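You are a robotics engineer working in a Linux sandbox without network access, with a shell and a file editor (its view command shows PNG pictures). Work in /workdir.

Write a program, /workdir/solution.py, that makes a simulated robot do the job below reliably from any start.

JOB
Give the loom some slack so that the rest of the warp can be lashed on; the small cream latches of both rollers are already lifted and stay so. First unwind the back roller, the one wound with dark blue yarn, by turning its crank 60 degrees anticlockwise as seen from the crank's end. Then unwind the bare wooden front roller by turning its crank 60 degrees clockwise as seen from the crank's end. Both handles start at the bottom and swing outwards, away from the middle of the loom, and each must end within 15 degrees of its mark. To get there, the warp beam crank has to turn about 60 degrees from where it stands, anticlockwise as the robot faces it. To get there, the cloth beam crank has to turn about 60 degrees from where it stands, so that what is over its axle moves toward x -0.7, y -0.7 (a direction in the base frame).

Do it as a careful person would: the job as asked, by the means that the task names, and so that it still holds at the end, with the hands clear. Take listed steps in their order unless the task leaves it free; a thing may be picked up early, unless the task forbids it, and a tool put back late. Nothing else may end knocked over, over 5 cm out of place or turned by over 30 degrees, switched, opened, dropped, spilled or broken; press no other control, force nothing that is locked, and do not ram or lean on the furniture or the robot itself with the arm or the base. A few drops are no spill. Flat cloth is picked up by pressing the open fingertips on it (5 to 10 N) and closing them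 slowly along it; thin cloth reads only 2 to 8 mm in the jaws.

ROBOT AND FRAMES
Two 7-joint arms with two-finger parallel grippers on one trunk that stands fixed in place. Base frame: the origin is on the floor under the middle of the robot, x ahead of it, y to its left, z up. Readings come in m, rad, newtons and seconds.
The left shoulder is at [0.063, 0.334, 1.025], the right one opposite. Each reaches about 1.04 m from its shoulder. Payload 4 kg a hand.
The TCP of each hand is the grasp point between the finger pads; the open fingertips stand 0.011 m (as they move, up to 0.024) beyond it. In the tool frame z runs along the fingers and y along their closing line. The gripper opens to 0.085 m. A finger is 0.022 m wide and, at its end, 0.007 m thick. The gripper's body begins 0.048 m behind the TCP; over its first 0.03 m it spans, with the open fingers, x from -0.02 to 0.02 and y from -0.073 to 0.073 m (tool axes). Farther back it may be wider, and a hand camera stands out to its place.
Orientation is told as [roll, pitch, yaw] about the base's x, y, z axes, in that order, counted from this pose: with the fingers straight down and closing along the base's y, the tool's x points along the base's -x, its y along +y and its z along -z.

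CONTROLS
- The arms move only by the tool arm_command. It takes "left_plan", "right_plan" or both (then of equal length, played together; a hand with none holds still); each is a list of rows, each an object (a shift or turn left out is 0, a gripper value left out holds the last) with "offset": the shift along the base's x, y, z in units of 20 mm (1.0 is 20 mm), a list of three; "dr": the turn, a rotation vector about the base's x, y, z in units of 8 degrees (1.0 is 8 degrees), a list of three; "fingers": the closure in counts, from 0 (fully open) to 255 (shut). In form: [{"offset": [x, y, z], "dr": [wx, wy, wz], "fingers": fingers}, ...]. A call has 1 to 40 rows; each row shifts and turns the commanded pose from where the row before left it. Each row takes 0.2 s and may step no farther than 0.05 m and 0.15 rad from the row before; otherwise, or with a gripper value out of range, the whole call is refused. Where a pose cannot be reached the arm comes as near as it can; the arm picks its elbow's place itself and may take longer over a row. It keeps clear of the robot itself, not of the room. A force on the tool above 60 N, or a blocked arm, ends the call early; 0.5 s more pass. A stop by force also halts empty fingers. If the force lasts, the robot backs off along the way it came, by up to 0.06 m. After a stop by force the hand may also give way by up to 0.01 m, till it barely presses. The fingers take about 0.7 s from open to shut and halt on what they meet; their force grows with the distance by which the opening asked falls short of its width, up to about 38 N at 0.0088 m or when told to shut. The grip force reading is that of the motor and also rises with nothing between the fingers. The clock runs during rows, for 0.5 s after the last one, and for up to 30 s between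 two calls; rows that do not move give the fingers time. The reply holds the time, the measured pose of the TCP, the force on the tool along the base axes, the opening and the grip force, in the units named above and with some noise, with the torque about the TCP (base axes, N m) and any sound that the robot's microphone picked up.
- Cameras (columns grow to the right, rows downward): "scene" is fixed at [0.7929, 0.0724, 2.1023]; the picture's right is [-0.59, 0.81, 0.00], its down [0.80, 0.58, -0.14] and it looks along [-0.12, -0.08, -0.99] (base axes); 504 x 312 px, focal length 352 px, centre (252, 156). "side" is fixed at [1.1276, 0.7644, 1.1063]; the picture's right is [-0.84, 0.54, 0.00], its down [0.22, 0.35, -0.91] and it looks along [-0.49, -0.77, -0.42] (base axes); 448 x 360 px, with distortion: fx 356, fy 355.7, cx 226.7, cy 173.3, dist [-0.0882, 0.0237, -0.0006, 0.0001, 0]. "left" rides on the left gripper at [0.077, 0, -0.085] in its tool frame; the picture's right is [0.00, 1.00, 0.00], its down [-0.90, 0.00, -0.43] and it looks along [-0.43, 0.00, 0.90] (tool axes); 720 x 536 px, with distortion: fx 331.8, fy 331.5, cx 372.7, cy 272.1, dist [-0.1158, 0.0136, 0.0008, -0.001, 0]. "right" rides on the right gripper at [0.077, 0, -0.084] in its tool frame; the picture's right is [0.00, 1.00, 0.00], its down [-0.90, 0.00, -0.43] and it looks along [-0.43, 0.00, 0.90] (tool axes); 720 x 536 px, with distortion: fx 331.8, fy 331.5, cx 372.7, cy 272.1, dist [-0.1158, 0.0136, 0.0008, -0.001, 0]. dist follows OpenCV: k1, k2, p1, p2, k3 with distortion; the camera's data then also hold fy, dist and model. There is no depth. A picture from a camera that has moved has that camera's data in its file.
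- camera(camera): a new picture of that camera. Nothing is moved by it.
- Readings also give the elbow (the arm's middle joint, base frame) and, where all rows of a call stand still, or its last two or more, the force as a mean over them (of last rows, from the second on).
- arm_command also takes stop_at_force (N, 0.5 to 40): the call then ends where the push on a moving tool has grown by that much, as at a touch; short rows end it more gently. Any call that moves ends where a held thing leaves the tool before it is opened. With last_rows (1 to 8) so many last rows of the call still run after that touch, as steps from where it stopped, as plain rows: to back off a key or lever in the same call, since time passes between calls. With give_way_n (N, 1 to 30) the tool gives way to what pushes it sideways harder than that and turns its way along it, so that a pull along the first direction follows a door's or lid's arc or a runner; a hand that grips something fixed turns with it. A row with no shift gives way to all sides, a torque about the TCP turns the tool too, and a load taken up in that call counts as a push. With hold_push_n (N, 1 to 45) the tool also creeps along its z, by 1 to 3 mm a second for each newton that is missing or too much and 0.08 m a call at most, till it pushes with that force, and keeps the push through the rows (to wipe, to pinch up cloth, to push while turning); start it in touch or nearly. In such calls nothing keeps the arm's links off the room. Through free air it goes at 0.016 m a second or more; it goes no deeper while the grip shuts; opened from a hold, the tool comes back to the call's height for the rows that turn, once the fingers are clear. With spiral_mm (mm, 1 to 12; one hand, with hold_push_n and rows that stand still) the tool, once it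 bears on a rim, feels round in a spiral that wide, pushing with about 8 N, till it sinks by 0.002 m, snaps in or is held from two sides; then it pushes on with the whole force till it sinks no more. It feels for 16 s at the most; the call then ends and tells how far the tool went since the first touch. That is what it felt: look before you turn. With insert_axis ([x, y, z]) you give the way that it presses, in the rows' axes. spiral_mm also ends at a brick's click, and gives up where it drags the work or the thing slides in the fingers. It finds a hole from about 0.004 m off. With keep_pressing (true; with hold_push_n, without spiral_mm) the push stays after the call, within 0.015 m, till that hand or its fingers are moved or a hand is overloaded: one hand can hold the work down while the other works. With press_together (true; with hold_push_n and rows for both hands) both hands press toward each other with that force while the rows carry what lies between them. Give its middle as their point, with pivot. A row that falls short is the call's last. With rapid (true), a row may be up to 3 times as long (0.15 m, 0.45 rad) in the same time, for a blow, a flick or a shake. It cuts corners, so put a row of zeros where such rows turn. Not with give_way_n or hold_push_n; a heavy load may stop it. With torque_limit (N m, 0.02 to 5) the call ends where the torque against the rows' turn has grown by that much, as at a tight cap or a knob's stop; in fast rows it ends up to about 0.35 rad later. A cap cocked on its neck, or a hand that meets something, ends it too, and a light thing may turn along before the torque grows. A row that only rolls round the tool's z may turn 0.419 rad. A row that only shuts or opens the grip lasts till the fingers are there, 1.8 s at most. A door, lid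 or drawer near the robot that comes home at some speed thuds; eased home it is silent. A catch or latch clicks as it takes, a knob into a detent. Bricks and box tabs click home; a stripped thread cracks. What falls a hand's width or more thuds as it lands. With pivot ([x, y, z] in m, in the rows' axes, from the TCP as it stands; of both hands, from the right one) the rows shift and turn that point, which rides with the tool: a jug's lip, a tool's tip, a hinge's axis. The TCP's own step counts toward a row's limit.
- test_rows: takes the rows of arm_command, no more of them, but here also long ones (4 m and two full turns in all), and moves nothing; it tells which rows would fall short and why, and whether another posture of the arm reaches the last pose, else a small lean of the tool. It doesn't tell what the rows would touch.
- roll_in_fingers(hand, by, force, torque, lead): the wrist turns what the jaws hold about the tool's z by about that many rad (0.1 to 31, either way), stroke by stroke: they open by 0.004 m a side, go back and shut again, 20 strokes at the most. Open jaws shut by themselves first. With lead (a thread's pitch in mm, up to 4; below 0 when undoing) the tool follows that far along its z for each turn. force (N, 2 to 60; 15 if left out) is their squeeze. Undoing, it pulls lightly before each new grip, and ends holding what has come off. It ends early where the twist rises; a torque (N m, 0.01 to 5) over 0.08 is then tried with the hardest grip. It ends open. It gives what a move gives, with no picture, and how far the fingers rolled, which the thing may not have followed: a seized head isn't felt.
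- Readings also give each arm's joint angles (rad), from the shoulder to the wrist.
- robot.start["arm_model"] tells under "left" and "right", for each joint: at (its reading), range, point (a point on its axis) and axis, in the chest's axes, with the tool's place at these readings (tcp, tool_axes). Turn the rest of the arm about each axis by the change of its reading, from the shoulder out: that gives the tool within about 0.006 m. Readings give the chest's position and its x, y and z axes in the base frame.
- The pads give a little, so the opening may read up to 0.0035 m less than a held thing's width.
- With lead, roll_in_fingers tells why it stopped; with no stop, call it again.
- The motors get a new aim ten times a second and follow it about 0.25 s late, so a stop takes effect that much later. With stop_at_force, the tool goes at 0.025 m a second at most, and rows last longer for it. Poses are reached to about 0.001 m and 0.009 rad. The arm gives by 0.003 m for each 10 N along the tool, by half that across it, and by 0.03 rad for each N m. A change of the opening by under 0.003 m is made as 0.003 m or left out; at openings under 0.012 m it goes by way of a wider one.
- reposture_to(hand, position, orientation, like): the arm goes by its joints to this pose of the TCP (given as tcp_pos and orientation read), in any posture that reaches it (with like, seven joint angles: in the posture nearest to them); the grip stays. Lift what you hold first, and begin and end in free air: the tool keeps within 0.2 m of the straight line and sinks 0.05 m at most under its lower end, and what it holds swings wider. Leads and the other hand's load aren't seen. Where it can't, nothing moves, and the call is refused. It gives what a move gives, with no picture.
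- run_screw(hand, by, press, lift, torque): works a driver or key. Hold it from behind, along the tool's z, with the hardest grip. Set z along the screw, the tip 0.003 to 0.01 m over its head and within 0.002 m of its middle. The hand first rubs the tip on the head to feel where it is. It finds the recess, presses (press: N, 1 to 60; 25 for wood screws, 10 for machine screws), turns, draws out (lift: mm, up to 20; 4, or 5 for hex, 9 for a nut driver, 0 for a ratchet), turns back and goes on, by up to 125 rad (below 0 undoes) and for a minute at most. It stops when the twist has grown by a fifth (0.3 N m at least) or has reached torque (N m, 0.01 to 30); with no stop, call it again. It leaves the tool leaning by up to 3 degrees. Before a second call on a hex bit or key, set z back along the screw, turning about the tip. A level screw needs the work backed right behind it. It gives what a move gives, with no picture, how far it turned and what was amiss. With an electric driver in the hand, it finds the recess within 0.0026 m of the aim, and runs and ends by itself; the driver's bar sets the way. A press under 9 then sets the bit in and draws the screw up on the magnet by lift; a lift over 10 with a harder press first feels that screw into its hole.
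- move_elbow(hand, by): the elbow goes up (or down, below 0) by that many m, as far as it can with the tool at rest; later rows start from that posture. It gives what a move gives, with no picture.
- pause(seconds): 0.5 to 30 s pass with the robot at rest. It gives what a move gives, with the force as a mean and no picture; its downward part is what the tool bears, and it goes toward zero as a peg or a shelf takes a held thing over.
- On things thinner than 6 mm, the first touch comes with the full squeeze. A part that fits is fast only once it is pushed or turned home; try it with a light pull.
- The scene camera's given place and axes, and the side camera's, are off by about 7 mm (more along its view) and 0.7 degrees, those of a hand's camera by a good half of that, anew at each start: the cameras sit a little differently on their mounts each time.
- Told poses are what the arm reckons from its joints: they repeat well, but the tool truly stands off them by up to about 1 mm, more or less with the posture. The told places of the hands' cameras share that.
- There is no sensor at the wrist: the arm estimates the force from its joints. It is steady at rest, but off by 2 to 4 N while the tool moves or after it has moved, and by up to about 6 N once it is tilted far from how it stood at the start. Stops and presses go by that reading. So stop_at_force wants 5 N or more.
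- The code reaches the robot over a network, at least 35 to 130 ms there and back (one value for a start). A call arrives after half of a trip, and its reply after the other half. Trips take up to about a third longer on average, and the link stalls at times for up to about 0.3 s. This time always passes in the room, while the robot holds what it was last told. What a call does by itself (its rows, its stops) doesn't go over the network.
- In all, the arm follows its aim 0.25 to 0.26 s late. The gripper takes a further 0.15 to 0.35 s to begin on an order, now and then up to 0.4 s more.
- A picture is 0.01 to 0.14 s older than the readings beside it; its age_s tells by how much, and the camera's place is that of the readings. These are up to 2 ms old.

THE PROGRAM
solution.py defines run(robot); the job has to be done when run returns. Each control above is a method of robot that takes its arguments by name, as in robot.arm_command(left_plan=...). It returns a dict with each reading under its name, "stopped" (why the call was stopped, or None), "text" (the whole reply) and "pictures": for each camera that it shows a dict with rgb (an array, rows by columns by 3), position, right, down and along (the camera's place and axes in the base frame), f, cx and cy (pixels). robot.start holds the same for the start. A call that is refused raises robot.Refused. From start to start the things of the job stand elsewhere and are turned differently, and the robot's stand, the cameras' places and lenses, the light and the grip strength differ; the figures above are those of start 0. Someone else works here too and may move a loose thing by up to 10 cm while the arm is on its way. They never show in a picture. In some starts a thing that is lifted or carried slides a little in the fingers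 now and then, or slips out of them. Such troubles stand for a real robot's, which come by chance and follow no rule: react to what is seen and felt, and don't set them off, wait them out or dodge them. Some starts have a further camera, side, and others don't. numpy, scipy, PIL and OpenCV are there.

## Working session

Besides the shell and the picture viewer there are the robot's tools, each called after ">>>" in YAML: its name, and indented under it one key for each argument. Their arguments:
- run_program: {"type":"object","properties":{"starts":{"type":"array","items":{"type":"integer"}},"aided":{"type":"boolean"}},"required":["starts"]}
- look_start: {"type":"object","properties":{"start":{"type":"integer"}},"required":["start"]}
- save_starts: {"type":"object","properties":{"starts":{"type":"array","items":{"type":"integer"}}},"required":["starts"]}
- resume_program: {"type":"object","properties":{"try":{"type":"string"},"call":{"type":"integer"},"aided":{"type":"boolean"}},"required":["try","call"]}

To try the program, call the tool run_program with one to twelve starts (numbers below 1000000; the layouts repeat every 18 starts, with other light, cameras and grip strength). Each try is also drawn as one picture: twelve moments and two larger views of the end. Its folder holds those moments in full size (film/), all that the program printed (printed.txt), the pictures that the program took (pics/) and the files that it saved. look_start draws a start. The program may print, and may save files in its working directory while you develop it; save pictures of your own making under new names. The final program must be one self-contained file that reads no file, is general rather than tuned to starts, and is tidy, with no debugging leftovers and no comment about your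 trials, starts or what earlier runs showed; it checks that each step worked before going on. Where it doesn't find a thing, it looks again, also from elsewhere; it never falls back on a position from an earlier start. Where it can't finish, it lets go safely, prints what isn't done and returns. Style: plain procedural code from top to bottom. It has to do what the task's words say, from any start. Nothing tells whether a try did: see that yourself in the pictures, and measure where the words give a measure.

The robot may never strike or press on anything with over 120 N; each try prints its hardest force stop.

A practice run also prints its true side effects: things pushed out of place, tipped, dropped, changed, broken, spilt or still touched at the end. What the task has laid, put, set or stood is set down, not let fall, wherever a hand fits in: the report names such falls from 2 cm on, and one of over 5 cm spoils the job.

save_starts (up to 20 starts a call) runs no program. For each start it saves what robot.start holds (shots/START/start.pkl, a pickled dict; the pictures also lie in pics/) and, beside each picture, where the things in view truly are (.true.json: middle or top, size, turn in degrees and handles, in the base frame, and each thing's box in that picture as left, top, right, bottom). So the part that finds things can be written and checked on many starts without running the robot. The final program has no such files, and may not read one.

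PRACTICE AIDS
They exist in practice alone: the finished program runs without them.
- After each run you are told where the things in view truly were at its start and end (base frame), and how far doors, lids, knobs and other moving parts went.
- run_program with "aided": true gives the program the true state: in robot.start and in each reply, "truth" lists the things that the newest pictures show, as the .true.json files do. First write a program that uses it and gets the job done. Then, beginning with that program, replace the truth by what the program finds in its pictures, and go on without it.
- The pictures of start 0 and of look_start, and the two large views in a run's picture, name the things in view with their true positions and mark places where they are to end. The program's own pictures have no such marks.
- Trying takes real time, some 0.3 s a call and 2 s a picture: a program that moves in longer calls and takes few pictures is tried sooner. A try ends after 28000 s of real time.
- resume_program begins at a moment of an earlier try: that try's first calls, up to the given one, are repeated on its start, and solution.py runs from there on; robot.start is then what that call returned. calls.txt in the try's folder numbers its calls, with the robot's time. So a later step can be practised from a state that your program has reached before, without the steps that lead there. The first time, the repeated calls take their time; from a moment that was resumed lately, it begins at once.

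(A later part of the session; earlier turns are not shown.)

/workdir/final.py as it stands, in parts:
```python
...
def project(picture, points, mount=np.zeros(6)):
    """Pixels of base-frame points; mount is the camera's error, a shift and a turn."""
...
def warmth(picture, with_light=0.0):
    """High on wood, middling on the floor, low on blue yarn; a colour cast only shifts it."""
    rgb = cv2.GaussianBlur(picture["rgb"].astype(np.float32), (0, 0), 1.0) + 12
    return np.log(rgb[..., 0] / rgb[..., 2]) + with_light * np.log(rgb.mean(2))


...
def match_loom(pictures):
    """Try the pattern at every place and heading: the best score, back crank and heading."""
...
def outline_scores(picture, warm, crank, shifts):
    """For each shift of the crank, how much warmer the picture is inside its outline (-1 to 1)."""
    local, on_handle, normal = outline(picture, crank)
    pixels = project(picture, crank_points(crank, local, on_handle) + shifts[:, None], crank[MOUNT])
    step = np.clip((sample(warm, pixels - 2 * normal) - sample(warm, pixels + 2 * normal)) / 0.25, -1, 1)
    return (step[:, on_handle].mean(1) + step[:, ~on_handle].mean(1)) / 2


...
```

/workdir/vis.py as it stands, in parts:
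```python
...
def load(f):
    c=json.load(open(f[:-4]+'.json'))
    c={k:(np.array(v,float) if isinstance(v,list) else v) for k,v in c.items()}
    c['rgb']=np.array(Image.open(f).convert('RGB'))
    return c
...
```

View /workdir/m0.png

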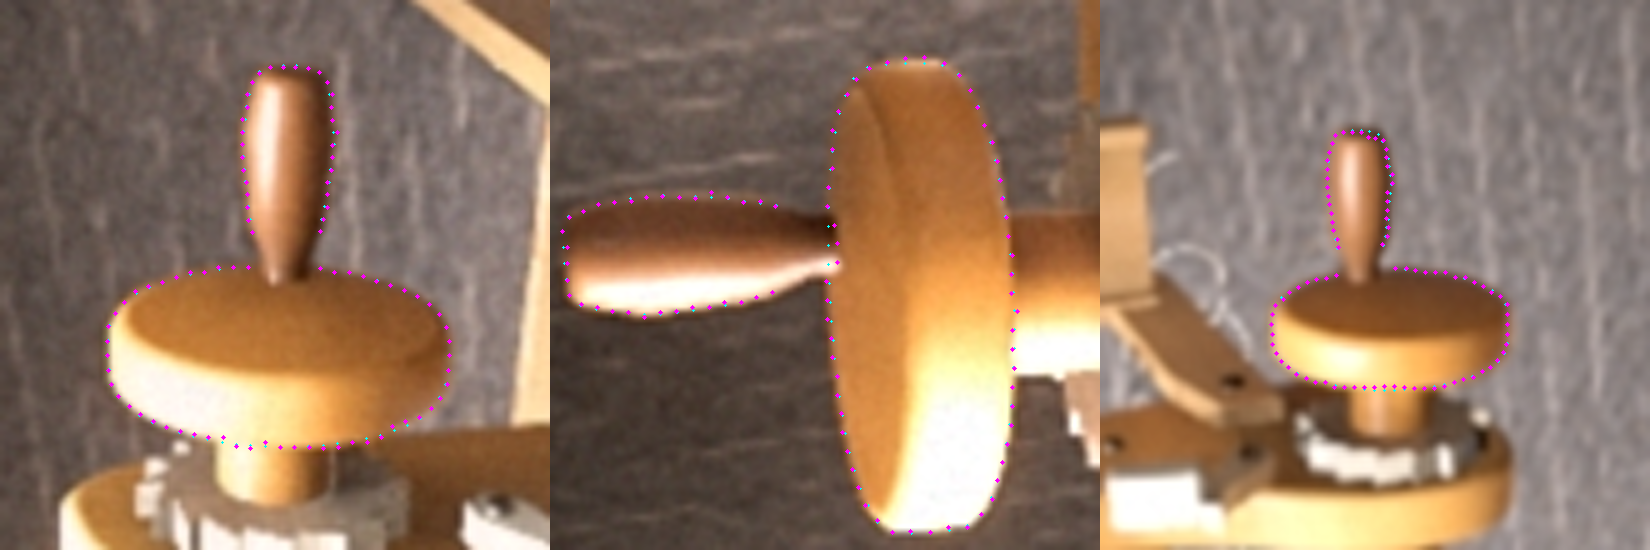

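```bash
cd /workdir && cat final.py && cat devtail.py && ls runs
```

```text
"""Give the loom slack: unwind the back roller, then the front roller, by their cranks.

The overhead camera finds the loom roughly. A hand camera then fits the outline of a
crank from three sides. The hand grips the crank's handle from above and turns with it
round the axle in short strokes; after each stroke the handle's angle is measured again.
Lengths are in metres and angles in degrees, anticlockwise as seen from the crank's end.
"""
import cv2
import numpy as np
from scipy.optimize import least_squares
from scipy.spatial.transform import Rotation

# The job: name, the axle's distance in front of the back roller, its height, the turn.
ROLLERS = [("back", 0.0, 0.775, 60.0), ("front", 0.585, 0.665, -60.0)]
AIM, TOLERANCE = 4.0, 15.0
LONGEST_STROKE, MOST_STROKES = 34.0, 6

# A crank is a disc with a handle. Profiles: (distance out of the disc's face, radius).
DISC = [(0.0, 0.0306), (-0.0009, 0.0327), (-0.0026, 0.0336),
        (-0.0113, 0.0336), (-0.013, 0.0327), (-0.0139, 0.0306)]
HANDLE = [(0.0038, 0.0052), (0.0096, 0.0068), (0.0172, 0.0082), (0.0277, 0.0092),
          (0.0363, 0.0083), (0.0411, 0.0066), (0.042, 0.0046)]
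THROW = 0.024      # from the axle to the handle
GRIP_OUT = 0.026   # from the disc's face to the place where the handle is held

# What is known of a crank is one vector: the middle of the disc's face, the heading of
# the axle, the handle's angle from the bottom, and the hand camera's mounting error.
CENTRE, HEADING, ANGLE, MOUNT = slice(0, 3), 3, 4, slice(5, 11)
# How far a fit may move each of these: in one picture, in several, and after a stroke.
LOOSE_ONE = np.array([0.01, 0.01, 0.01, 1.5, 3] + [1e-6] * 6)
LOOSE_ALL = np.array([0.02, 0.02, 0.002, 1.5, 5, 0.004, 0.004, 0.005, 0.4, 0.4, 0.4])
LOOSE_ANGLE = np.array([0.001, 0.001, 0.001, 0.3, 30] + [1e-6] * 6)

X, Y, UP = np.eye(3)
FINGERS_DOWN = np.diag([-1.0, 1.0, -1.0])
SIDE = {"left": 1, "right": -1}
WRIST = 0.31                # from the wrist joint to the grasp point
WRIST_RANGE = (0.28, 0.70)  # from the shoulder to the wrist joint, with some reserve
TRAVEL_HEIGHT = 1.02        # clear of the loom and of the things on the tables
LEAN = 10.0                 # the hand leans outwards, which keeps its body off the disc
VIEW, APPROACH = 0.145, 0.09
OPEN, SHUT = 110, 220


class Unfinished(Exception):
    """A step did not work and cannot be put right."""


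# ---------------------------------------------------------------- geometry

def turn(axis, degrees):
    return Rotation.from_rotvec(np.radians(degrees) * axis).as_matrix()


def crank_points(crank, local, on_handle):
    """Base-frame places of points on the disc or on the handle; local x is the axle."""
    offset = turn(X, crank[ANGLE]) @ (-THROW * UP)
    return crank[CENTRE] + (local + np.outer(on_handle, offset)) @ turn(UP, crank[HEADING]).T


def crank_guess(origin, heading, ahead, height):
    """A crank with its handle at the bottom, placed from the loom's back crank."""
    centre = origin + turn(UP, heading) @ (-ahead * Y)
    return np.array([centre[0], centre[1], height, heading] + [0.0] * 7)


def hand_axes(crank, swing):
    """Tool axes over a crank, camera outside, swung from upright about the axle."""
    return turn(UP, crank[HEADING]) @ turn(X, swing) @ turn(Y, LEAN) @ np.diag([1.0, -1.0, -1.0])


def grip_pose(crank, swing, by=0.0, back=0.0):
    """The hand on the handle once both have turned by that much, or drawn back from there."""
    turned = crank.copy()
    turned[ANGLE] += by
    axes = hand_axes(crank, swing + by)
    return crank_points(turned, GRIP_OUT * X, [1])[0] - back * axes[:, 2], axes


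def view_pose(crank, swing, roll=0.0):
    axes = hand_axes(crank, swing)
    return crank[CENTRE] - VIEW * axes[:, 2], axes @ turn(UP, roll)


def hover_pose(crank, swing):
    axes = hand_axes(crank, swing)
    return crank[CENTRE] + axes[:, 2] * (TRAVEL_HEIGHT - crank[2]) / axes[2, 2], axes


def shoulder(robot, hand):
    return np.add(robot.start["chest position"], robot.start["arm_model"][hand]["point"][0][:2] + [0])


def usable_swings(robot, hand, crank):
    """The mid-stroke swings at which that hand reaches the crank, the most upright first."""
    usable = []
    for swing in sorted(range(-30, 31, 5), key=abs):
        poses = [hover_pose(crank, swing), view_pose(crank, swing)]
        poses += [grip_pose(crank, swing + end, back=back)
                  for end in (-LONGEST_STROKE / 2, LONGEST_STROKE / 2) for back in (0, APPROACH)]
        spans = [np.linalg.norm(place - WRIST * axes[:, 2] - shoulder(robot, hand))
                 for place, axes in poses]
        if WRIST_RANGE[0] < min(spans) and max(spans) < WRIST_RANGE[1]:
            usable.append(swing)
    return usable


def choose_hand(robot, crank):
    """The hand that stays most upright; an arm in line with the axle has its last joint at its end."""
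    choices = []
    for hand in SIDE:
        way = (shoulder(robot, hand) - crank[CENTRE]) @ turn(UP, crank[HEADING])
        off_line = abs(np.degrees(np.arctan2(way[1], way[0])))
        choices += [(abs(swing) + 2 * max(0, 35 - off_line), hand, swing)
                    for swing in usable_swings(robot, hand, crank)]
    if not choices:
        raise Unfinished("the crank is out of reach")
    return min(choices)[1:]


# ---------------------------------------------------------------- motion

def hand_pose(now, hand):
    axes = Rotation.from_euler("xyz", now[hand + "_orientation"]).as_matrix() @ FINGERS_DOWN
    return np.array(now[hand + "_tcp_pos"]), axes


def gap(first, second):
    """The shift and the rotation vector (degrees) from one pose to another."""
    return second[0] - first[0], Rotation.from_matrix(second[1] @ first[1].T).as_rotvec(degrees=True)


def rows_through(poses, step=0.04):
    rows = []
    for first, second in zip(poses, poses[1:]):
        shift, twist = gap(first, second)
        count = int(max(np.linalg.norm(shift) / step, np.linalg.norm(twist) / 7)) + 1
        rows += [{"offset": (shift / count / 0.02).tolist(), "dr": (twist / count / 8).tolist()}] * count
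    return rows


def play(robot, now, hand, rows, **options):
    """Run the rows and let the arm settle; tell whether they ran to their end."""
    now.update(robot.arm_command(**{hand + "_plan": rows + [{}]}, **options))
    return not now["stopped"]


def is_at(now, hand, pose):
    shift, twist = gap(hand_pose(now, hand), pose)
    return np.linalg.norm(shift) < 0.005 and np.linalg.norm(twist) < 2


def move(robot, now, hand, pose, step=0.04, **options):
    """Go straight to a pose; tell whether the hand got there."""
    rows = rows_through([hand_pose(now, hand), pose], step)
    return play(robot, now, hand, rows, **options) and is_at(now, hand, pose)


def set_fingers(robot, now, hand, counts):
    """Open or shut the fingers and return their opening."""
    now.update(robot.arm_command(**{hand + "_plan": [{"fingers": counts}]}))
    return now[hand + "_grip_width"]


def rise(robot, now, hand):
    """Draw the hand back along its fingers to the travel height."""
    place, axes = hand_pose(now, hand)
    if place[2] < TRAVEL_HEIGHT - 0.01:
        move(robot, now, hand, (place + axes[:, 2] * (TRAVEL_HEIGHT - place[2]) / axes[2, 2], axes))
    return now[hand + "_tcp_pos"][2] > TRAVEL_HEIGHT - 0.04


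def travel(robot, now, hand, pose):
    """Go to a high pose, over everything, and arrive with the elbow up."""
    if not rise(robot, now, hand):
        raise Unfinished(f"the {hand} hand cannot rise")
    place, axes = pose
    way = place - WRIST * axes[:, 2] - shoulder(robot, hand)
    bearing = np.arctan2(way[1], way[0])
    roll = (np.arctan2(axes[1, 0], axes[0, 0]) - bearing + np.pi) % (2 * np.pi) - np.pi
    now.update(robot.reposture_to(
        hand=hand, position=place.tolist(),
        orientation=Rotation.from_matrix(axes @ FINGERS_DOWN).as_euler("xyz").tolist(),
        like=[-SIDE[hand] * bearing, 0.4, 0.0, 1.6, 0.0, 1.1, -SIDE[hand] * roll]))
    if not is_at(now, hand, pose) and not move(robot, now, hand, pose):
        raise Unfinished(f"the {hand} hand did not get where it was sent")


def park(robot, now, hand, outwards=12, distance=0.30, height=1.08):
    """Hold the hand high and near its shoulder, that many degrees out from straight ahead."""
    bearing = SIDE[hand] * outwards
    place = shoulder(robot, hand) + turn(UP, bearing) @ (distance * X)
    place[2] = height
    travel(robot, now, hand, (place, turn(UP, bearing - 60) @ FINGERS_DOWN))


# ---------------------------------------------------------------- pictures

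def snap(robot, camera):
    return robot.camera(camera=camera)["pictures"][camera]


def project(picture, points, mount=np.zeros(6)):
    """Pixels of base-frame points; mount is the camera's error, a shift and a turn."""
    axes = np.stack([picture["right"], picture["down"], picture["along"]])
    seen = ((points - picture["position"]) @ axes.T - mount[:3]) @ turn(mount[3:], 1)
    depth = np.maximum(seen[..., 2], 1e-3)
    x, y = np.clip(seen[..., 0] / depth, -2, 2), np.clip(seen[..., 1] / depth, -2, 2)
    k1, k2, p1, p2, k3 = picture.get("dist", np.zeros(5))
    r2 = x * x + y * y
    radial = 1 + r2 * (k1 + r2 * (k2 + r2 * k3))
    column = x * radial + 2 * p1 * x * y + p2 * (r2 + 2 * x * x)
    row = y * radial + p1 * (r2 + 2 * y * y) + 2 * p2 * x * y
    return np.stack([picture["cx"] + picture["f"] * column,
                     picture["cy"] + picture.get("fy", picture["f"]) * row], -1)


def sample(image, pixels, outside=0.0):
    return cv2.remap(image, pixels.astype(np.float32), None, cv2.INTER_LINEAR, borderValue=outside)


def warmth(picture, with_light=0.0):
    """High on wood, middling on the floor, low on blue yarn; a colour cast only shifts it."""
    rgb = cv2.GaussianBlur(picture["rgb"].astype(np.float32), (0, 0), 1.0) + 12
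    return np.log(rgb[..., 0] / rgb[..., 2]) + with_light * np.log(rgb.mean(2))


# ---------------------------------------------------------------- finding the loom

def loom_pattern():
    """The loom from above as pairs of spots: a warm, light one, a darker one, their height.

    A spot is (inwards along the rollers, towards the front) from the back crank's disc.
    """
    pairs = [(0.12, 0.0, 0.17, 0.0, 0.775)] * 3
    for inwards in np.linspace(0.17, 0.66, 10):
        yarn = [(-0.045, 0.0, 0.775), (0.045, 0.0, 0.775)]
        heddles = [(0.22, 0.18, 0.80), (0.277, 0.32, 0.80)]
        beams = [(beam, beam + beside, 0.665) for beam in (0.5, 0.585) for beside in (-0.042, 0.042)]
        pairs += [(inwards, light, inwards, dark, height) for light, dark, height in yarn + heddles + beams]
    for ahead, height in ((0.0, 0.775), (0.05, 0.775), (0.1, 0.75), (0.15, 0.735),
                          (0.33, 0.665), (0.38, 0.665), (0.43, 0.665), (0.545, 0.665)):
        frames = [(0.062, 0.10), (0.062, -0.03 if ahead < 0.2 else -0.07), (0.73, 0.69), (0.73, 0.78)]
        pairs += [(light, ahead, dark, ahead, height) for light, dark in frames]
    for _, ahead, height, _ in ROLLERS:
        pairs += [(0.008, ahead + rim, -0.03, ahead + 1.5 * rim, height) for rim in (-0.022, 0.022)] * 2
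    return np.array(pairs)


def match_loom(pictures):
    """Try the pattern at every place and heading: the best score, back crank and heading."""
    cell, margin, deep, wide = 0.01, 100, 110, 220
    xs = np.arange(-margin, deep + margin) * cell
    ys = (np.arange(-margin, wide + margin) - wide / 2) * cell
    pairs = loom_pattern()
    tones = [warmth(picture, with_light=0.6) for picture in pictures]
    levels = {}
    for height in set(pairs[:, 4]):
        level = np.stack(np.broadcast_arrays(xs[:, None], ys, height), -1)
        levels[height] = np.stack([sample(tone, project(picture, level), outside=np.nan)
                                   for picture, tone in zip(pictures, tones)])
    best = (-1.0, None, None)
    for heading in range(0, 360, 2):
        score = np.zeros((deep, wide))
        spots = -pairs[:, :4].reshape(-1, 2, 2) @ turn(UP, heading)[:2, :2].T
        for ((i, j), (k, m)), height in zip(np.rint(spots / cell).astype(int) + margin, pairs[:, 4]):
            level = levels[height]
            step = level[:, i:i + deep, j:j + wide] - level[:, k:k + deep, m:m + wide]
            seen = np.isfinite(step)
            score += np.where(seen, np.clip(step / 0.4, -1, 1), 0).sum(0) / np.maximum(seen.sum(0), 1)
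        i, j = np.unravel_index(score.argmax(), score.shape)
        if score[i, j] / len(pairs) > best[0]:
            best = (score[i, j] / len(pairs), np.array([xs[i + margin], ys[j + margin], 0.0]), heading)
    return best


def find_loom(robot, now):
    """The rough place and heading of the back crank: from overhead, or else from the hands."""
    for outwards in (12, 40):
        for hand in SIDE:
            park(robot, now, hand, outwards)
        score, origin, heading = match_loom([snap(robot, "scene")])
        if score > 0.5:
            return origin, heading
    pictures = []
    for hand in SIDE:
        for outwards in (-45, -5, 35):
            park(robot, now, hand, outwards, distance=0.42, height=1.22)
            picture = snap(robot, hand)
            pictures.append(dict(picture, rgb=picture["rgb"][:int(picture["cy"]) + 25]))
        park(robot, now, hand)
    score, origin, heading = match_loom(pictures)
    if score < 0.4:
        raise Unfinished("the loom was not found")
    return origin, heading


# ---------------------------------------------------------------- measuring a crank

def silhouette(picture, crank, profile, on_handle, count):
    """Evenly spaced points on the outline of one turned part, their pixels and outward normals."""
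    ring = np.linspace(0, 2 * np.pi, 72, endpoint=False)
    local = np.array([(out, radius * np.cos(a), radius * np.sin(a)) for out, radius in profile for a in ring])
    pixels = project(picture, crank_points(crank, local, np.full(len(local), on_handle)), crank[MOUNT])
    hull = cv2.convexHull(pixels.astype(np.float32), returnPoints=False)[:, 0]
    hull = np.append(hull, hull[0])
    length = np.append(0, np.cumsum(np.linalg.norm(np.diff(pixels[hull], axis=0), axis=1)))
    marks = np.linspace(0, length[-1], count, endpoint=False)

    def along(values, at):
        return np.stack([np.interp(at % length[-1], length, column) for column in values[hull].T], 1)

    tangent = along(pixels, marks + 1) - along(pixels, marks - 1)
    normal = tangent[:, ::-1] * [1, -1] / np.linalg.norm(tangent, axis=1, keepdims=True)
    return along(local, marks), along(pixels, marks), normal


def outline(picture, crank):
    """The crank's visible outline: local points, which of them are the handle's, and normals."""
    disc, disc_pixels, disc_normal = silhouette(picture, crank, DISC, False, 60)
    handle, handle_pixels, handle_normal = silhouette(picture, crank, HANDLE, True, 40)
    cover = handle_pixels.astype(np.float32)
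    free = np.array([cv2.pointPolygonTest(cover, tuple(pixel), True) < -2 for pixel in disc_pixels])
    past_neck = handle[:, 0] > 0.008
    local = np.vstack([disc[free], handle[past_neck]])
    return local, np.arange(len(local)) >= free.sum(), np.vstack([disc_normal[free], handle_normal[past_neck]])


def outline_scores(picture, warm, crank, shifts):
    """For each shift of the crank, how much warmer the picture is inside its outline (-1 to 1)."""
    local, on_handle, normal = outline(picture, crank)
    pixels = project(picture, crank_points(crank, local, on_handle) + shifts[:, None], crank[MOUNT])
    step = np.clip((sample(warm, pixels - 2 * normal) - sample(warm, pixels + 2 * normal)) / 0.25, -1, 1)
    return (step[:, on_handle].mean(1) + step[:, ~on_handle].mean(1)) / 2


def find_edges(picture, crank, reach):
    """The strongest colour edge within reach (pixels) of each point of the outline."""
    local, on_handle, normal = outline(picture, crank)
    smooth = cv2.GaussianBlur(picture["rgb"].astype(np.float32) / 255, (0, 0), 0.8)
    lab = cv2.cvtColor(smooth, cv2.COLOR_RGB2Lab) * np.float32([0.6, 1, 1])
    steps = np.arange(-reach, reach + 0.01, 0.25)
    pixels = project(picture, crank_points(crank, local, on_handle), crank[MOUNT])
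    lines = pixels[:, None] + steps[:, None] * normal[:, None]
    strength = np.linalg.norm(sample(lab, lines + normal[:, None]) - sample(lab, lines - normal[:, None]), axis=2)
    peak = (strength * np.exp(-0.3 * (steps / reach) ** 2)).argmax(1)
    return picture, local, on_handle, normal, pixels + steps[peak, None] * normal


def misses(crank, edge_sets):
    """How many pixels the crank's outline lies off each of the edges."""
    return np.concatenate([
        ((project(picture, crank_points(crank, local, on_handle), crank[MOUNT]) - found) * normal).sum(1)
        for picture, local, on_handle, normal, found in edge_sets])


def fit(crank, edge_sets, looseness):
    """The crank that suits the edges best, and whether most of them lie on its outline."""
    def residuals(change):
        miss = misses(crank + change * looseness, edge_sets)
        return np.append(0.3 * miss / (1 + (miss / 0.7) ** 2) ** 0.35, change)

    fitted = crank + least_squares(residuals, np.zeros(len(crank))).x * looseness
    close = np.abs(misses(fitted, edge_sets)) < 1
    on_handle = np.concatenate([edges[2] for edges in edge_sets])
    return fitted, min(close[on_handle].mean(), close[~on_handle].mean()) > 0.6


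def snap_to_edges(picture, crank, looseness):
    """Draw a nearly right outline onto the picture's edges: the crank and its edges, or None."""
    for reach in (6, 4, 3):
        edges = find_edges(picture, crank, reach)
        crank, good = fit(crank, [edges], looseness)
    return (crank, edges) if good else None


def match_crank(picture, crank, span):
    """Search the picture for the crank within span of where it is expected."""
    grid = np.arange(-span, span + 0.001, 0.002)
    shifts = np.array([(x, y, 0.0) for x in grid for y in grid])
    scores = outline_scores(picture, warmth(picture), crank, shifts)
    if scores.max() < 0.55:
        return None
    shifted = crank.copy()
    shifted[CENTRE] += shifts[scores.argmax()]
    return snap_to_edges(picture, shifted, LOOSE_ONE)


def match_angle(picture, crank):
    """Search the picture for the handle all round the disc."""
    warm = warmth(picture)
    trials = np.tile(crank, (120, 1))
    trials[:, ANGLE] = np.arange(-180, 180, 3)
    scores = np.array([outline_scores(picture, warm, trial, np.zeros((1, 3)))[0] for trial in trials])
    if scores.max() < 0.55:
        return None
    return snap_to_edges(picture, trials[scores.argmax()], LOOSE_ANGLE)


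def look(robot, now, hand, crank, swing, roll):
    """A close picture of the crank, with the hand rolled the way in which its last joint has room."""
    room = -SIDE[hand] * np.sign(now[hand + "_joint angles"][6])
    if not move(robot, now, hand, view_pose(crank, swing, room * roll)):
        raise Unfinished("the hand cannot get over the crank")
    return snap(robot, hand)


def spot_crank(robot, now, hand, guess, swing):
    """Find the crank from the travel height, shifting the search if it is not where expected."""
    for aside in (0 * X, 0.07 * X, -0.07 * X, 0.07 * Y, -0.07 * Y):
        expected = guess.copy()
        expected[CENTRE] += turn(UP, guess[HEADING]) @ aside
        travel(robot, now, hand, hover_pose(expected, swing))
        match = match_crank(snap(robot, hand), expected, span=0.07)
        if match:
            guess = guess.copy()
            guess[:2] = match[0][:2]
            return guess
    raise Unfinished("the crank was not found")


def survey_crank(robot, now, hand, crank, swing):
    """Fit the crank in close pictures from three sides, which also shows the camera's error."""
    edge_sets = []
    for roll in (90, 45, 0, 22, 68, 110):
        match = match_crank(look(robot, now, hand, crank, swing, roll), crank, span=0.03)
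        if match:
            edge_sets.append(match[1])
        if len(edge_sets) >= 3:
            fitted, good = fit(crank, edge_sets, LOOSE_ALL)
            if good:
                return fitted
    raise Unfinished("the crank could not be measured")


def read_angle(robot, now, hand, crank, swing):
    for roll in (0, 45, 90):
        match = match_angle(look(robot, now, hand, crank, swing, roll), crank)
        if match:
            return match[0][ANGLE]
    raise Unfinished("the handle could not be seen")


# ---------------------------------------------------------------- turning a crank

def plan_stroke(robot, now, hand, crank, by):
    """Poses for one stroke that the arm can follow: above the handle, then along its arc."""
    for swing in usable_swings(robot, hand, crank):
        above = grip_pose(crank, swing - by / 2, back=APPROACH)
        arc = [grip_pose(crank, swing - by / 2, part) for part in np.linspace(0, by, 11)]
        rows = rows_through([hand_pose(now, hand), above] + arc)
        if f"{hand} hand would fall short" not in robot.test_rows(**{hand + "_plan": rows}):
            return above, arc
    raise Unfinished("the arm cannot follow the handle")


def let_go(robot, now, hand):
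    """Open the fingers and draw them straight back off the handle."""
    if not any(set_fingers(robot, now, hand, OPEN) > 0.04 for _ in range(2)):
        raise Unfinished("the fingers do not open")
    place, axes = hand_pose(now, hand)
    if not move(robot, now, hand, (place - APPROACH * axes[:, 2], axes), step=0.02):
        raise Unfinished("the hand cannot get clear of the handle")


def stroke(robot, now, hand, crank, by):
    """Grip the handle and turn with it; a touch on the way in or a false grip ends the stroke."""
    above, arc = plan_stroke(robot, now, hand, crank, by)
    if not move(robot, now, hand, above):
        raise Unfinished("the hand cannot get above the handle")
    arrived = move(robot, now, hand, arc[0], step=0.01, stop_at_force=12)
    held = arrived and 0.013 < set_fingers(robot, now, hand, SHUT) < 0.024
    if held and not play(robot, now, hand, rows_through(arc), stop_at_force=35):
        raise Unfinished("the crank is blocked")
    let_go(robot, now, hand)


def unwind(robot, now, hand, guess, swing, by):
    """Turn one crank by that much; return the crank as measured and how far it has turned."""
    crank = spot_crank(robot, now, hand, guess, swing)
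    swing = (usable_swings(robot, hand, crank) + [swing])[0]
    set_fingers(robot, now, hand, OPEN)
    crank = survey_crank(robot, now, hand, crank, swing)
    begin, turned = crank[ANGLE], 0.0
    for _ in range(MOST_STROKES):
        rest = by - turned
        stroke(robot, now, hand, crank, rest / np.ceil(abs(rest) / LONGEST_STROKE))
        crank[ANGLE] = read_angle(robot, now, hand, crank, swing)
        turned = crank[ANGLE] - begin
        if abs(by - turned) < AIM:
            break
    if abs(by - turned) > TOLERANCE:
        raise Unfinished(f"the crank turned by {turned:.0f} degrees instead of {by:.0f}")
    return crank, turned


def withdraw(robot, now):
    """After a failure: let go of whatever is held and lift both hands clear."""
    for hand in SIDE:
        try:
            now.update(robot.pause(seconds=0.5))
            if set_fingers(robot, now, hand, OPEN) > 0.04:
                rise(robot, now, hand)
        except robot.Refused as refusal:
            print(f"The {hand} hand could not be lifted: {refusal}")


def run(robot):
    now = dict(robot.start)
    to_do = [name for name, *_ in ROLLERS]
    try:
        origin, heading = find_loom(robot, now)
        for name, ahead, height, by in ROLLERS:
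            guess = crank_guess(origin, heading, ahead, height)
            hand, swing = choose_hand(robot, guess)
            other = "left" if hand == "right" else "right"
            if np.linalg.norm((hand_pose(now, other)[0] - guess[CENTRE])[:2]) < 0.4:
                park(robot, now, other, outwards=65, distance=0.40)
            crank, turned = unwind(robot, now, hand, guess, swing, by)
            print(f"The {name} roller is unwound by {abs(turned):.0f} degrees.")
            to_do.remove(name)
            park(robot, now, hand)
            heading = crank[HEADING]
            origin = crank[CENTRE] + turn(UP, heading) @ (ahead * Y)
    except (Unfinished, robot.Refused) as trouble:
        withdraw(robot, now)
        print(f"Stopped: {trouble}. Rollers not unwound: {', '.join(to_do) or 'none'}.")


# ---- development logging
import sys, os
np.set_printoptions(precision=4, suppress=True, linewidth=200)
def _wrap(name, show):
    f = globals()[name]
    def g(*a, **k):
        r = f(*a, **k)
        t = show(r, *a, **k)
        if t: LOG.append('%s %s' % (name, t))
        return r
    globals()[name] = g
LOG = []
def _q(crank, es):
    c = np.abs(misses(crank, es)) < 1; h = np.concatenate([e[2] for e in es])
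    return 'q %.2f %.2f' % (c[h].mean(), c[~h].mean())
_wrap('match_loom', lambda r, p: str(r))
_wrap('choose_hand', lambda r, *a: str(r))
_wrap('outline_scores', lambda r, *a: 'score %.2f' % r.max() if len(r) > 1 else None)
_wrap('match_crank', lambda r, *a, **k: 'NONE' if r is None else _q(r[0], [r[1]]))
_wrap('match_angle', lambda r, p, c: 'NONE' if r is None else _q(r[0], [r[1]]) + ' s %.2f angle %.1f' % (outline_scores(p, warmth(p), r[0], np.zeros((1, 3)))[0], r[0][4]))
_wrap('fit', lambda r, c, es, l: _q(r[0], es) + ' ' + str(r[0]) if len(es) > 1 else None)
_wrap('play', lambda r, robot, now, hand, rows, **k: '%s %s F %s w %s' % (k, now['stopped'], now[hand + '_force'], now[hand + '_grip_width']) if k or not r else None)
_wrap('move', lambda r, *a, **k: None if r else 'NOT ARRIVED')
_run = run
def run(robot):
    try: _run(robot)
    finally: open('log.txt', 'w').write('\n'.join(LOG) + '\n')
002_start1
003_start1
003_start9
007_start17
007_start27
007_start3
007_start4
007_start5
```

```bash
cd /workdir && ls; ls runs/007_start4; cat tab.py | head -50; python3 - <<'E'
import pickle
L=pickle.load(open('runs/007_start4/log.pkl','rb'))
print(type(L), len(L))
for x in (L if isinstance(L,list) else L.items()):
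    if isinstance(x,(tuple,list)): print([type(y).__name__ if not isinstance(y,(str,int,float)) else y for y in x])
    else: print(x.keys())
E
```

```text
coarse.py
dbg.py
devtail.py
final.py
fit.py
head.py
m0.png
m1.png
pics
runs
shape.py
shots
solution.py
start0
tab.py
vis.py
calls.txt
film
film.png
log.pkl
pics
printed.txt
solution.py
import pickle,json,numpy as np,glob,sys
np.set_printoptions(precision=3,suppress=True,linewidth=200)
for n in sorted(int(d.split('/')[1]) for d in glob.glob('shots/*')):
    s=pickle.load(open(f'shots/{n}/start.pkl','rb'))
    T={}
    for f in glob.glob(f'shots/{n}/pics/*.true.json'):
        for t in json.load(open(f))['things']:
            T.setdefault(t['name'],t)
    print(n,list(s['pictures']),'L',s['left_tcp_pos'],s['left_orientation'],'R',s['right_tcp_pos'],s['right_orientation'],'sc',s['pictures']['scene']['position'],s['pictures']['scene']['f'],s['pictures']['scene']['rgb'].shape, s['chest position'])
    for k in T:
        if 'beam' in k: t=T[k];print('   ',k,t['centre'],t['handles'],t['axis'],t['pivot'],t['now'])
<class 'list'> 13
dict_keys(['pic', 'name', 'tag', 'c', 'u', 'now', 'pose'])
dict_keys(['pic', 'name', 'tag', 'c', 'u', 'now', 'pose'])
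dict_keys(['pic', 'name', 'tag', 'c', 'u', 'now', 'pose'])
dict_keys(['pic', 'name', 'tag', 'c', 'u', 'now', 'pose'])
dict_keys(['pic', 'name', 'tag', 'c', 'u', 'now', 'pose'])
dict_keys(['pic', 'name', 'tag', 'c', 'u', 'now', 'pose'])
dict_keys(['pic', 'name', 'tag', 'c', 'u', 'now', 'pose'])
dict_keys(['pic', 'name', 'tag', 'c', 'u', 'now', 'pose'])
dict_keys(['pic', 'name', 'tag', 'c', 'u', 'now', 'pose'])
dict_keys(['pic', 'name', 'tag', 'c', 'u', 'now', 'pose'])
dict_keys(['pic', 'name', 'tag', 'c', 'u', 'now', 'pose'])
dict_keys(['pic', 'name', 'tag', 'c', 'u', 'now', 'pose'])
dict_keys(['pic', 'name', 'tag', 'c', 'u', 'now', 'pose'])
```

```bash
cd /workdir && python3 - <<'E'
import pickle, numpy as np, cv2
rows=[]
for s in (4,5,17,3,27):
    L=pickle.load(open(f'runs/007_start{s}/log.pkl','rb'))
    if s==4:
        for x in L: print(x['name'],x['tag'],x['c'],x['u'],x['now'] if not isinstance(x['now'],dict) else 'dict')
    import final as F
    ims=[]
    for x in L[1:]:
        p=x['pic']; px=F.project(p,np.array(x['c'])[None])[0].astype(int)
        im=cv2.copyMakeBorder(p['rgb'],100,100,100,100,0)[px[1]+20:px[1]+180,px[0]+20:px[0]+180]
        ims.append(im)
    rows.append(np.hstack(ims))
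w=max(r.shape[1] for r in rows)
cv2.imwrite('m0.png',np.vstack([np.pad(r,((0,0),(0,w-r.shape[1]),(0,0))) for r in rows])[...,::-1])
E
```

```text
None scene None [-0.70710678  0.70710678 -0.        ] None
warp beam crank far [ 0.40897056 -0.16197056  0.775     ] [-0.70710678  0.70710678 -0.        ] -0.0
warp beam crank roll90 [ 0.40897056 -0.16197056  0.775     ] [-0.70710678  0.70710678 -0.        ] -0.0
warp beam crank roll45 [ 0.40897056 -0.16197056  0.775     ] [-0.70710678  0.70710678 -0.        ] -0.0
warp beam crank roll0 [ 0.40897056 -0.16197056  0.775     ] [-0.70710678  0.70710678 -0.        ] -0.0
warp beam crank check [ 0.40897056 -0.16197056  0.775     ] [-0.70710678  0.70710678 -0.        ] -30.0
warp beam crank check [ 0.40897056 -0.16197056  0.775     ] [-0.70710678  0.70710678 -0.        ] -61.2
cloth beam crank far [0.82297056 0.25202944 0.665     ] [-0.70710678  0.70710678 -0.        ] -0.0
cloth beam crank roll90 [0.82297056 0.25202944 0.665     ] [-0.70710678  0.70710678 -0.        ] -0.0
cloth beam crank roll45 [0.82297056 0.25202944 0.665     ] [-0.70710678  0.70710678 -0.        ] -0.0
cloth beam crank roll0 [0.82297056 0.25202944 0.665     ] [-0.70710678  0.70710678 -0.        ] -0.0
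cloth beam crank check [0.82297056 0.25202944 0.665     ] [-0.70710678  0.70710678 -0.        ] -31.5
cloth beam crank check [0.82297056 0.25202944 0.665     ] [-0.70710678  0.70710678 -0.        ] -61.8
```

View /workdir/m0.png

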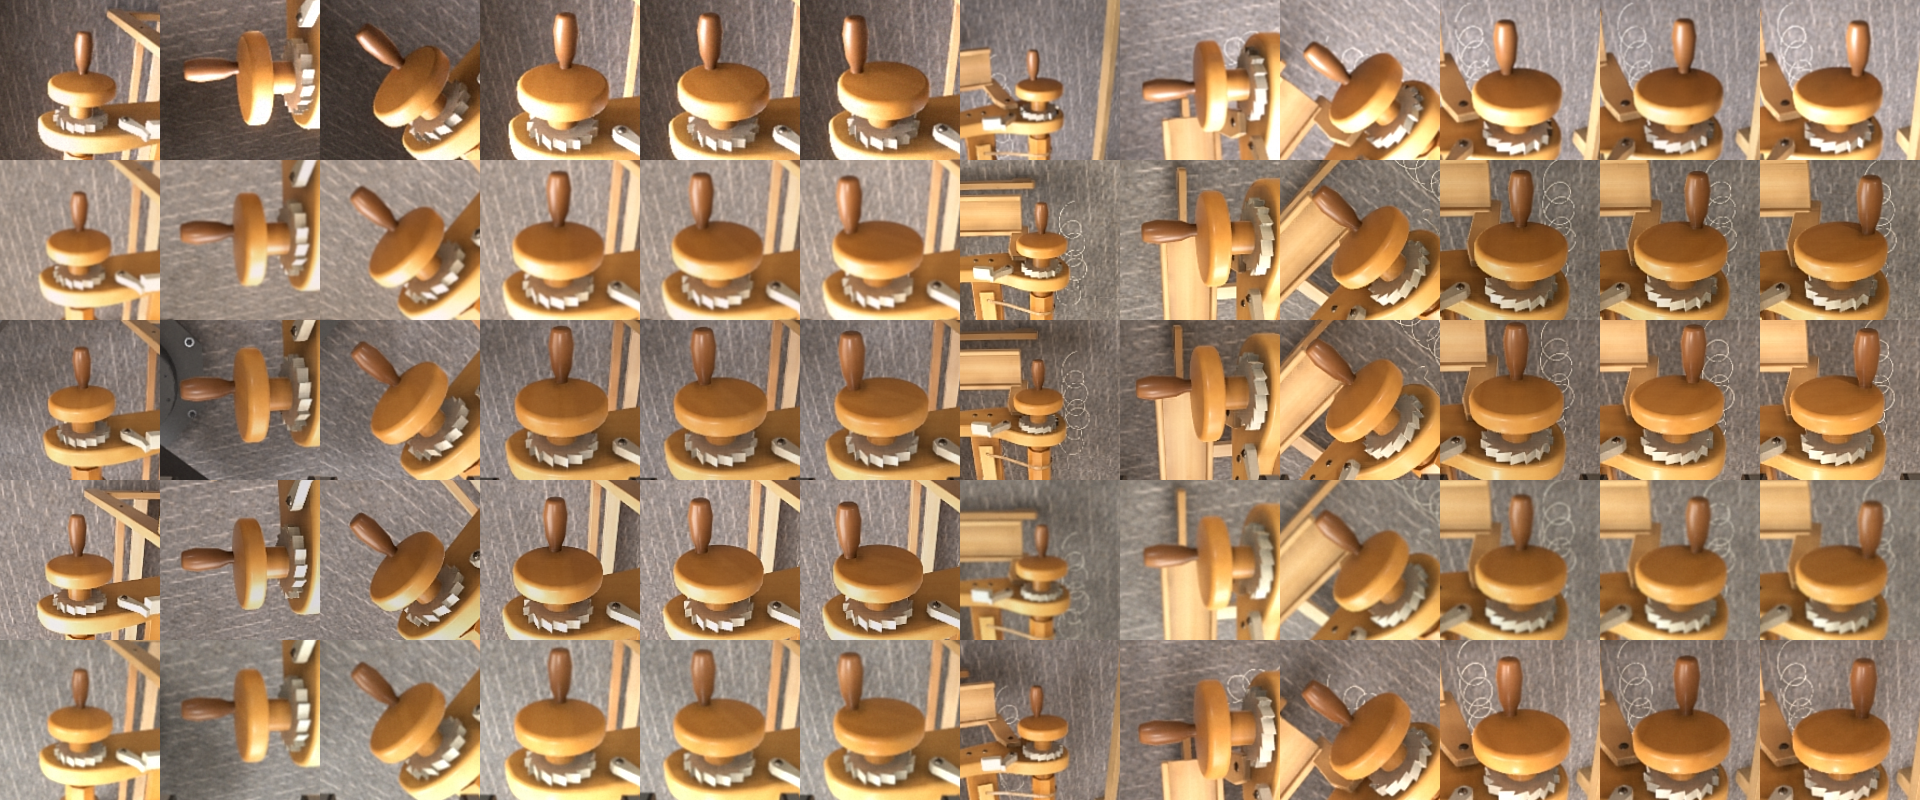

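```bash
cd /workdir && python3 - <<'E'
s=open('final.py').read()
old='''    """High on wood, middling on the floor, low on blue yarn; a colour cast only shifts it."""
    rgb = cv2.GaussianBlur(picture["rgb"].astype(np.float32), (0, 0), 1.0) + 12
    return np.log(rgb[..., 0] / rgb[..., 2]) + with_light * np.log(rgb.mean(2))
'''
new='''    """High on wood, middling on the floor, low on blue yarn; a colour cast only shifts it."""
    rgb = picture["rgb"].astype(np.float32)
    burnt_out = rgb[..., 0] > 245  # too bright to show a colour, and taken for wood
    rgb[..., 2] = np.where(burnt_out, np.minimum(rgb[..., 2], 130), rgb[..., 2])
    rgb = cv2.GaussianBlur(rgb, (0, 0), 1.0) + 12
    return np.log(rgb[..., 0] / rgb[..., 2]) + with_light * np.log(rgb.mean(2))
'''
assert old in s
open('final2.py','w').write(s.replace(old,new))
E
cat > offl.py <<'E'
import pickle, numpy as np, sys, importlib
for mod in ('final','final2'):
  F=importlib.import_module(mod); print(mod)
  for s in (4,5,17,3,27):
    L=pickle.load(open(f'runs/007_start{s}/log.pkl','rb'))
    out=[]
    for x in L[1:]:
        p=x['pic']; u=np.array(x['u']); 
        cr=np.zeros(11); cr[3]=np.degrees(np.arctan2(-u[1],-u[0])) ; cr[:3]=x['c']; cr[4]=x['now']*(-1 if 'warp' in x['name'] else 1)
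        # choose heading sign by better score
        best=None
        for dh in (0,180):
            c=cr.copy(); c[3]+=dh
            span=0.07 if x['tag']=='far' else 0.03
            g=np.arange(-span,span+.001,.002); sh=np.array([(a,b,0) for a in g for b in g])
            sc=F.outline_scores(p,F.warmth(p),c,sh); k=sc.argmax()
            far=np.linalg.norm(sh-sh[k],axis=1)>0.012
            r=(sc[k],sc[far].max())
            if best is None or r>best: best=r
        out.append('%.2f/%.2f'%best)
    print(s,'%.2f'%F.match_loom([L[0]['pic']])[0],' '.join(out))
E
python3 offl.py
```

```text
final
4 0.82 0.74/0.43 0.58/0.35 0.75/0.32 0.62/0.34 0.67/0.34 0.65/0.41 0.79/0.49 0.73/0.35 0.68/0.39 0.77/0.38 0.78/0.37 0.77/0.37
5 0.68 0.76/0.47 0.83/0.33 0.75/0.40 0.76/0.39 0.75/0.38 0.72/0.40 0.71/0.53 0.72/0.28 0.61/0.39 0.71/0.44 0.73/0.46 0.73/0.46
17 0.89 0.87/0.45 0.93/0.30 0.89/0.35 0.85/0.33 0.83/0.33 0.83/0.34 0.82/0.57 0.82/0.26 0.70/0.34 0.79/0.46 0.79/0.48 0.76/0.42
3 0.72 0.77/0.41 0.85/0.35 0.77/0.41 0.74/0.44 0.76/0.45 0.74/0.43 0.79/0.44 0.72/0.26 0.58/0.37 0.77/0.46 0.78/0.46 0.75/0.46
27 0.93 0.86/0.48 0.93/0.32 0.85/0.34 0.82/0.39 0.84/0.37 0.81/0.37 0.85/0.65 0.70/0.31 0.75/0.45 0.78/0.35 0.79/0.36 0.79/0.47
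final2
4 0.81 0.88/0.46 0.80/0.32 0.84/0.35 0.79/0.35 0.81/0.36 0.77/0.35 0.85/0.60 0.75/0.34 0.70/0.37 0.77/0.37 0.79/0.34 0.78/0.36
5 0.68 0.83/0.49 0.84/0.33 0.79/0.37 0.76/0.34 0.76/0.34 0.73/0.42 0.74/0.53 0.67/0.30 0.61/0.39 0.71/0.44 0.73/0.46 0.73/0.46
17 0.90 0.88/0.45 0.93/0.30 0.89/0.35 0.85/0.33 0.83/0.33 0.83/0.34 0.82/0.57 0.78/0.25 0.68/0.32 0.79/0.46 0.79/0.48 0.76/0.42
3 0.72 0.78/0.41 0.85/0.35 0.77/0.41 0.74/0.44 0.75/0.45 0.74/0.43 0.79/0.44 0.63/0.27 0.58/0.37 0.77/0.46 0.78/0.46 0.75/0.46
27 0.93 0.86/0.48 0.93/0.31 0.85/0.34 0.83/0.38 0.84/0.37 0.81/0.37 0.85/0.65 0.70/0.30 0.75/0.45 0.76/0.35 0.78/0.44 0.78/0.47
```

```bash
cd /workdir && sed -i 's/scores.max() < 0.55/scores.max() < 0.5/' final2.py && mv final2.py final.py && grep -n "scores.max" final.py && cat final.py devtail.py > solution.py
```

```text
385:    if scores.max() < 0.5:
398:    if scores.max() < 0.5:
```

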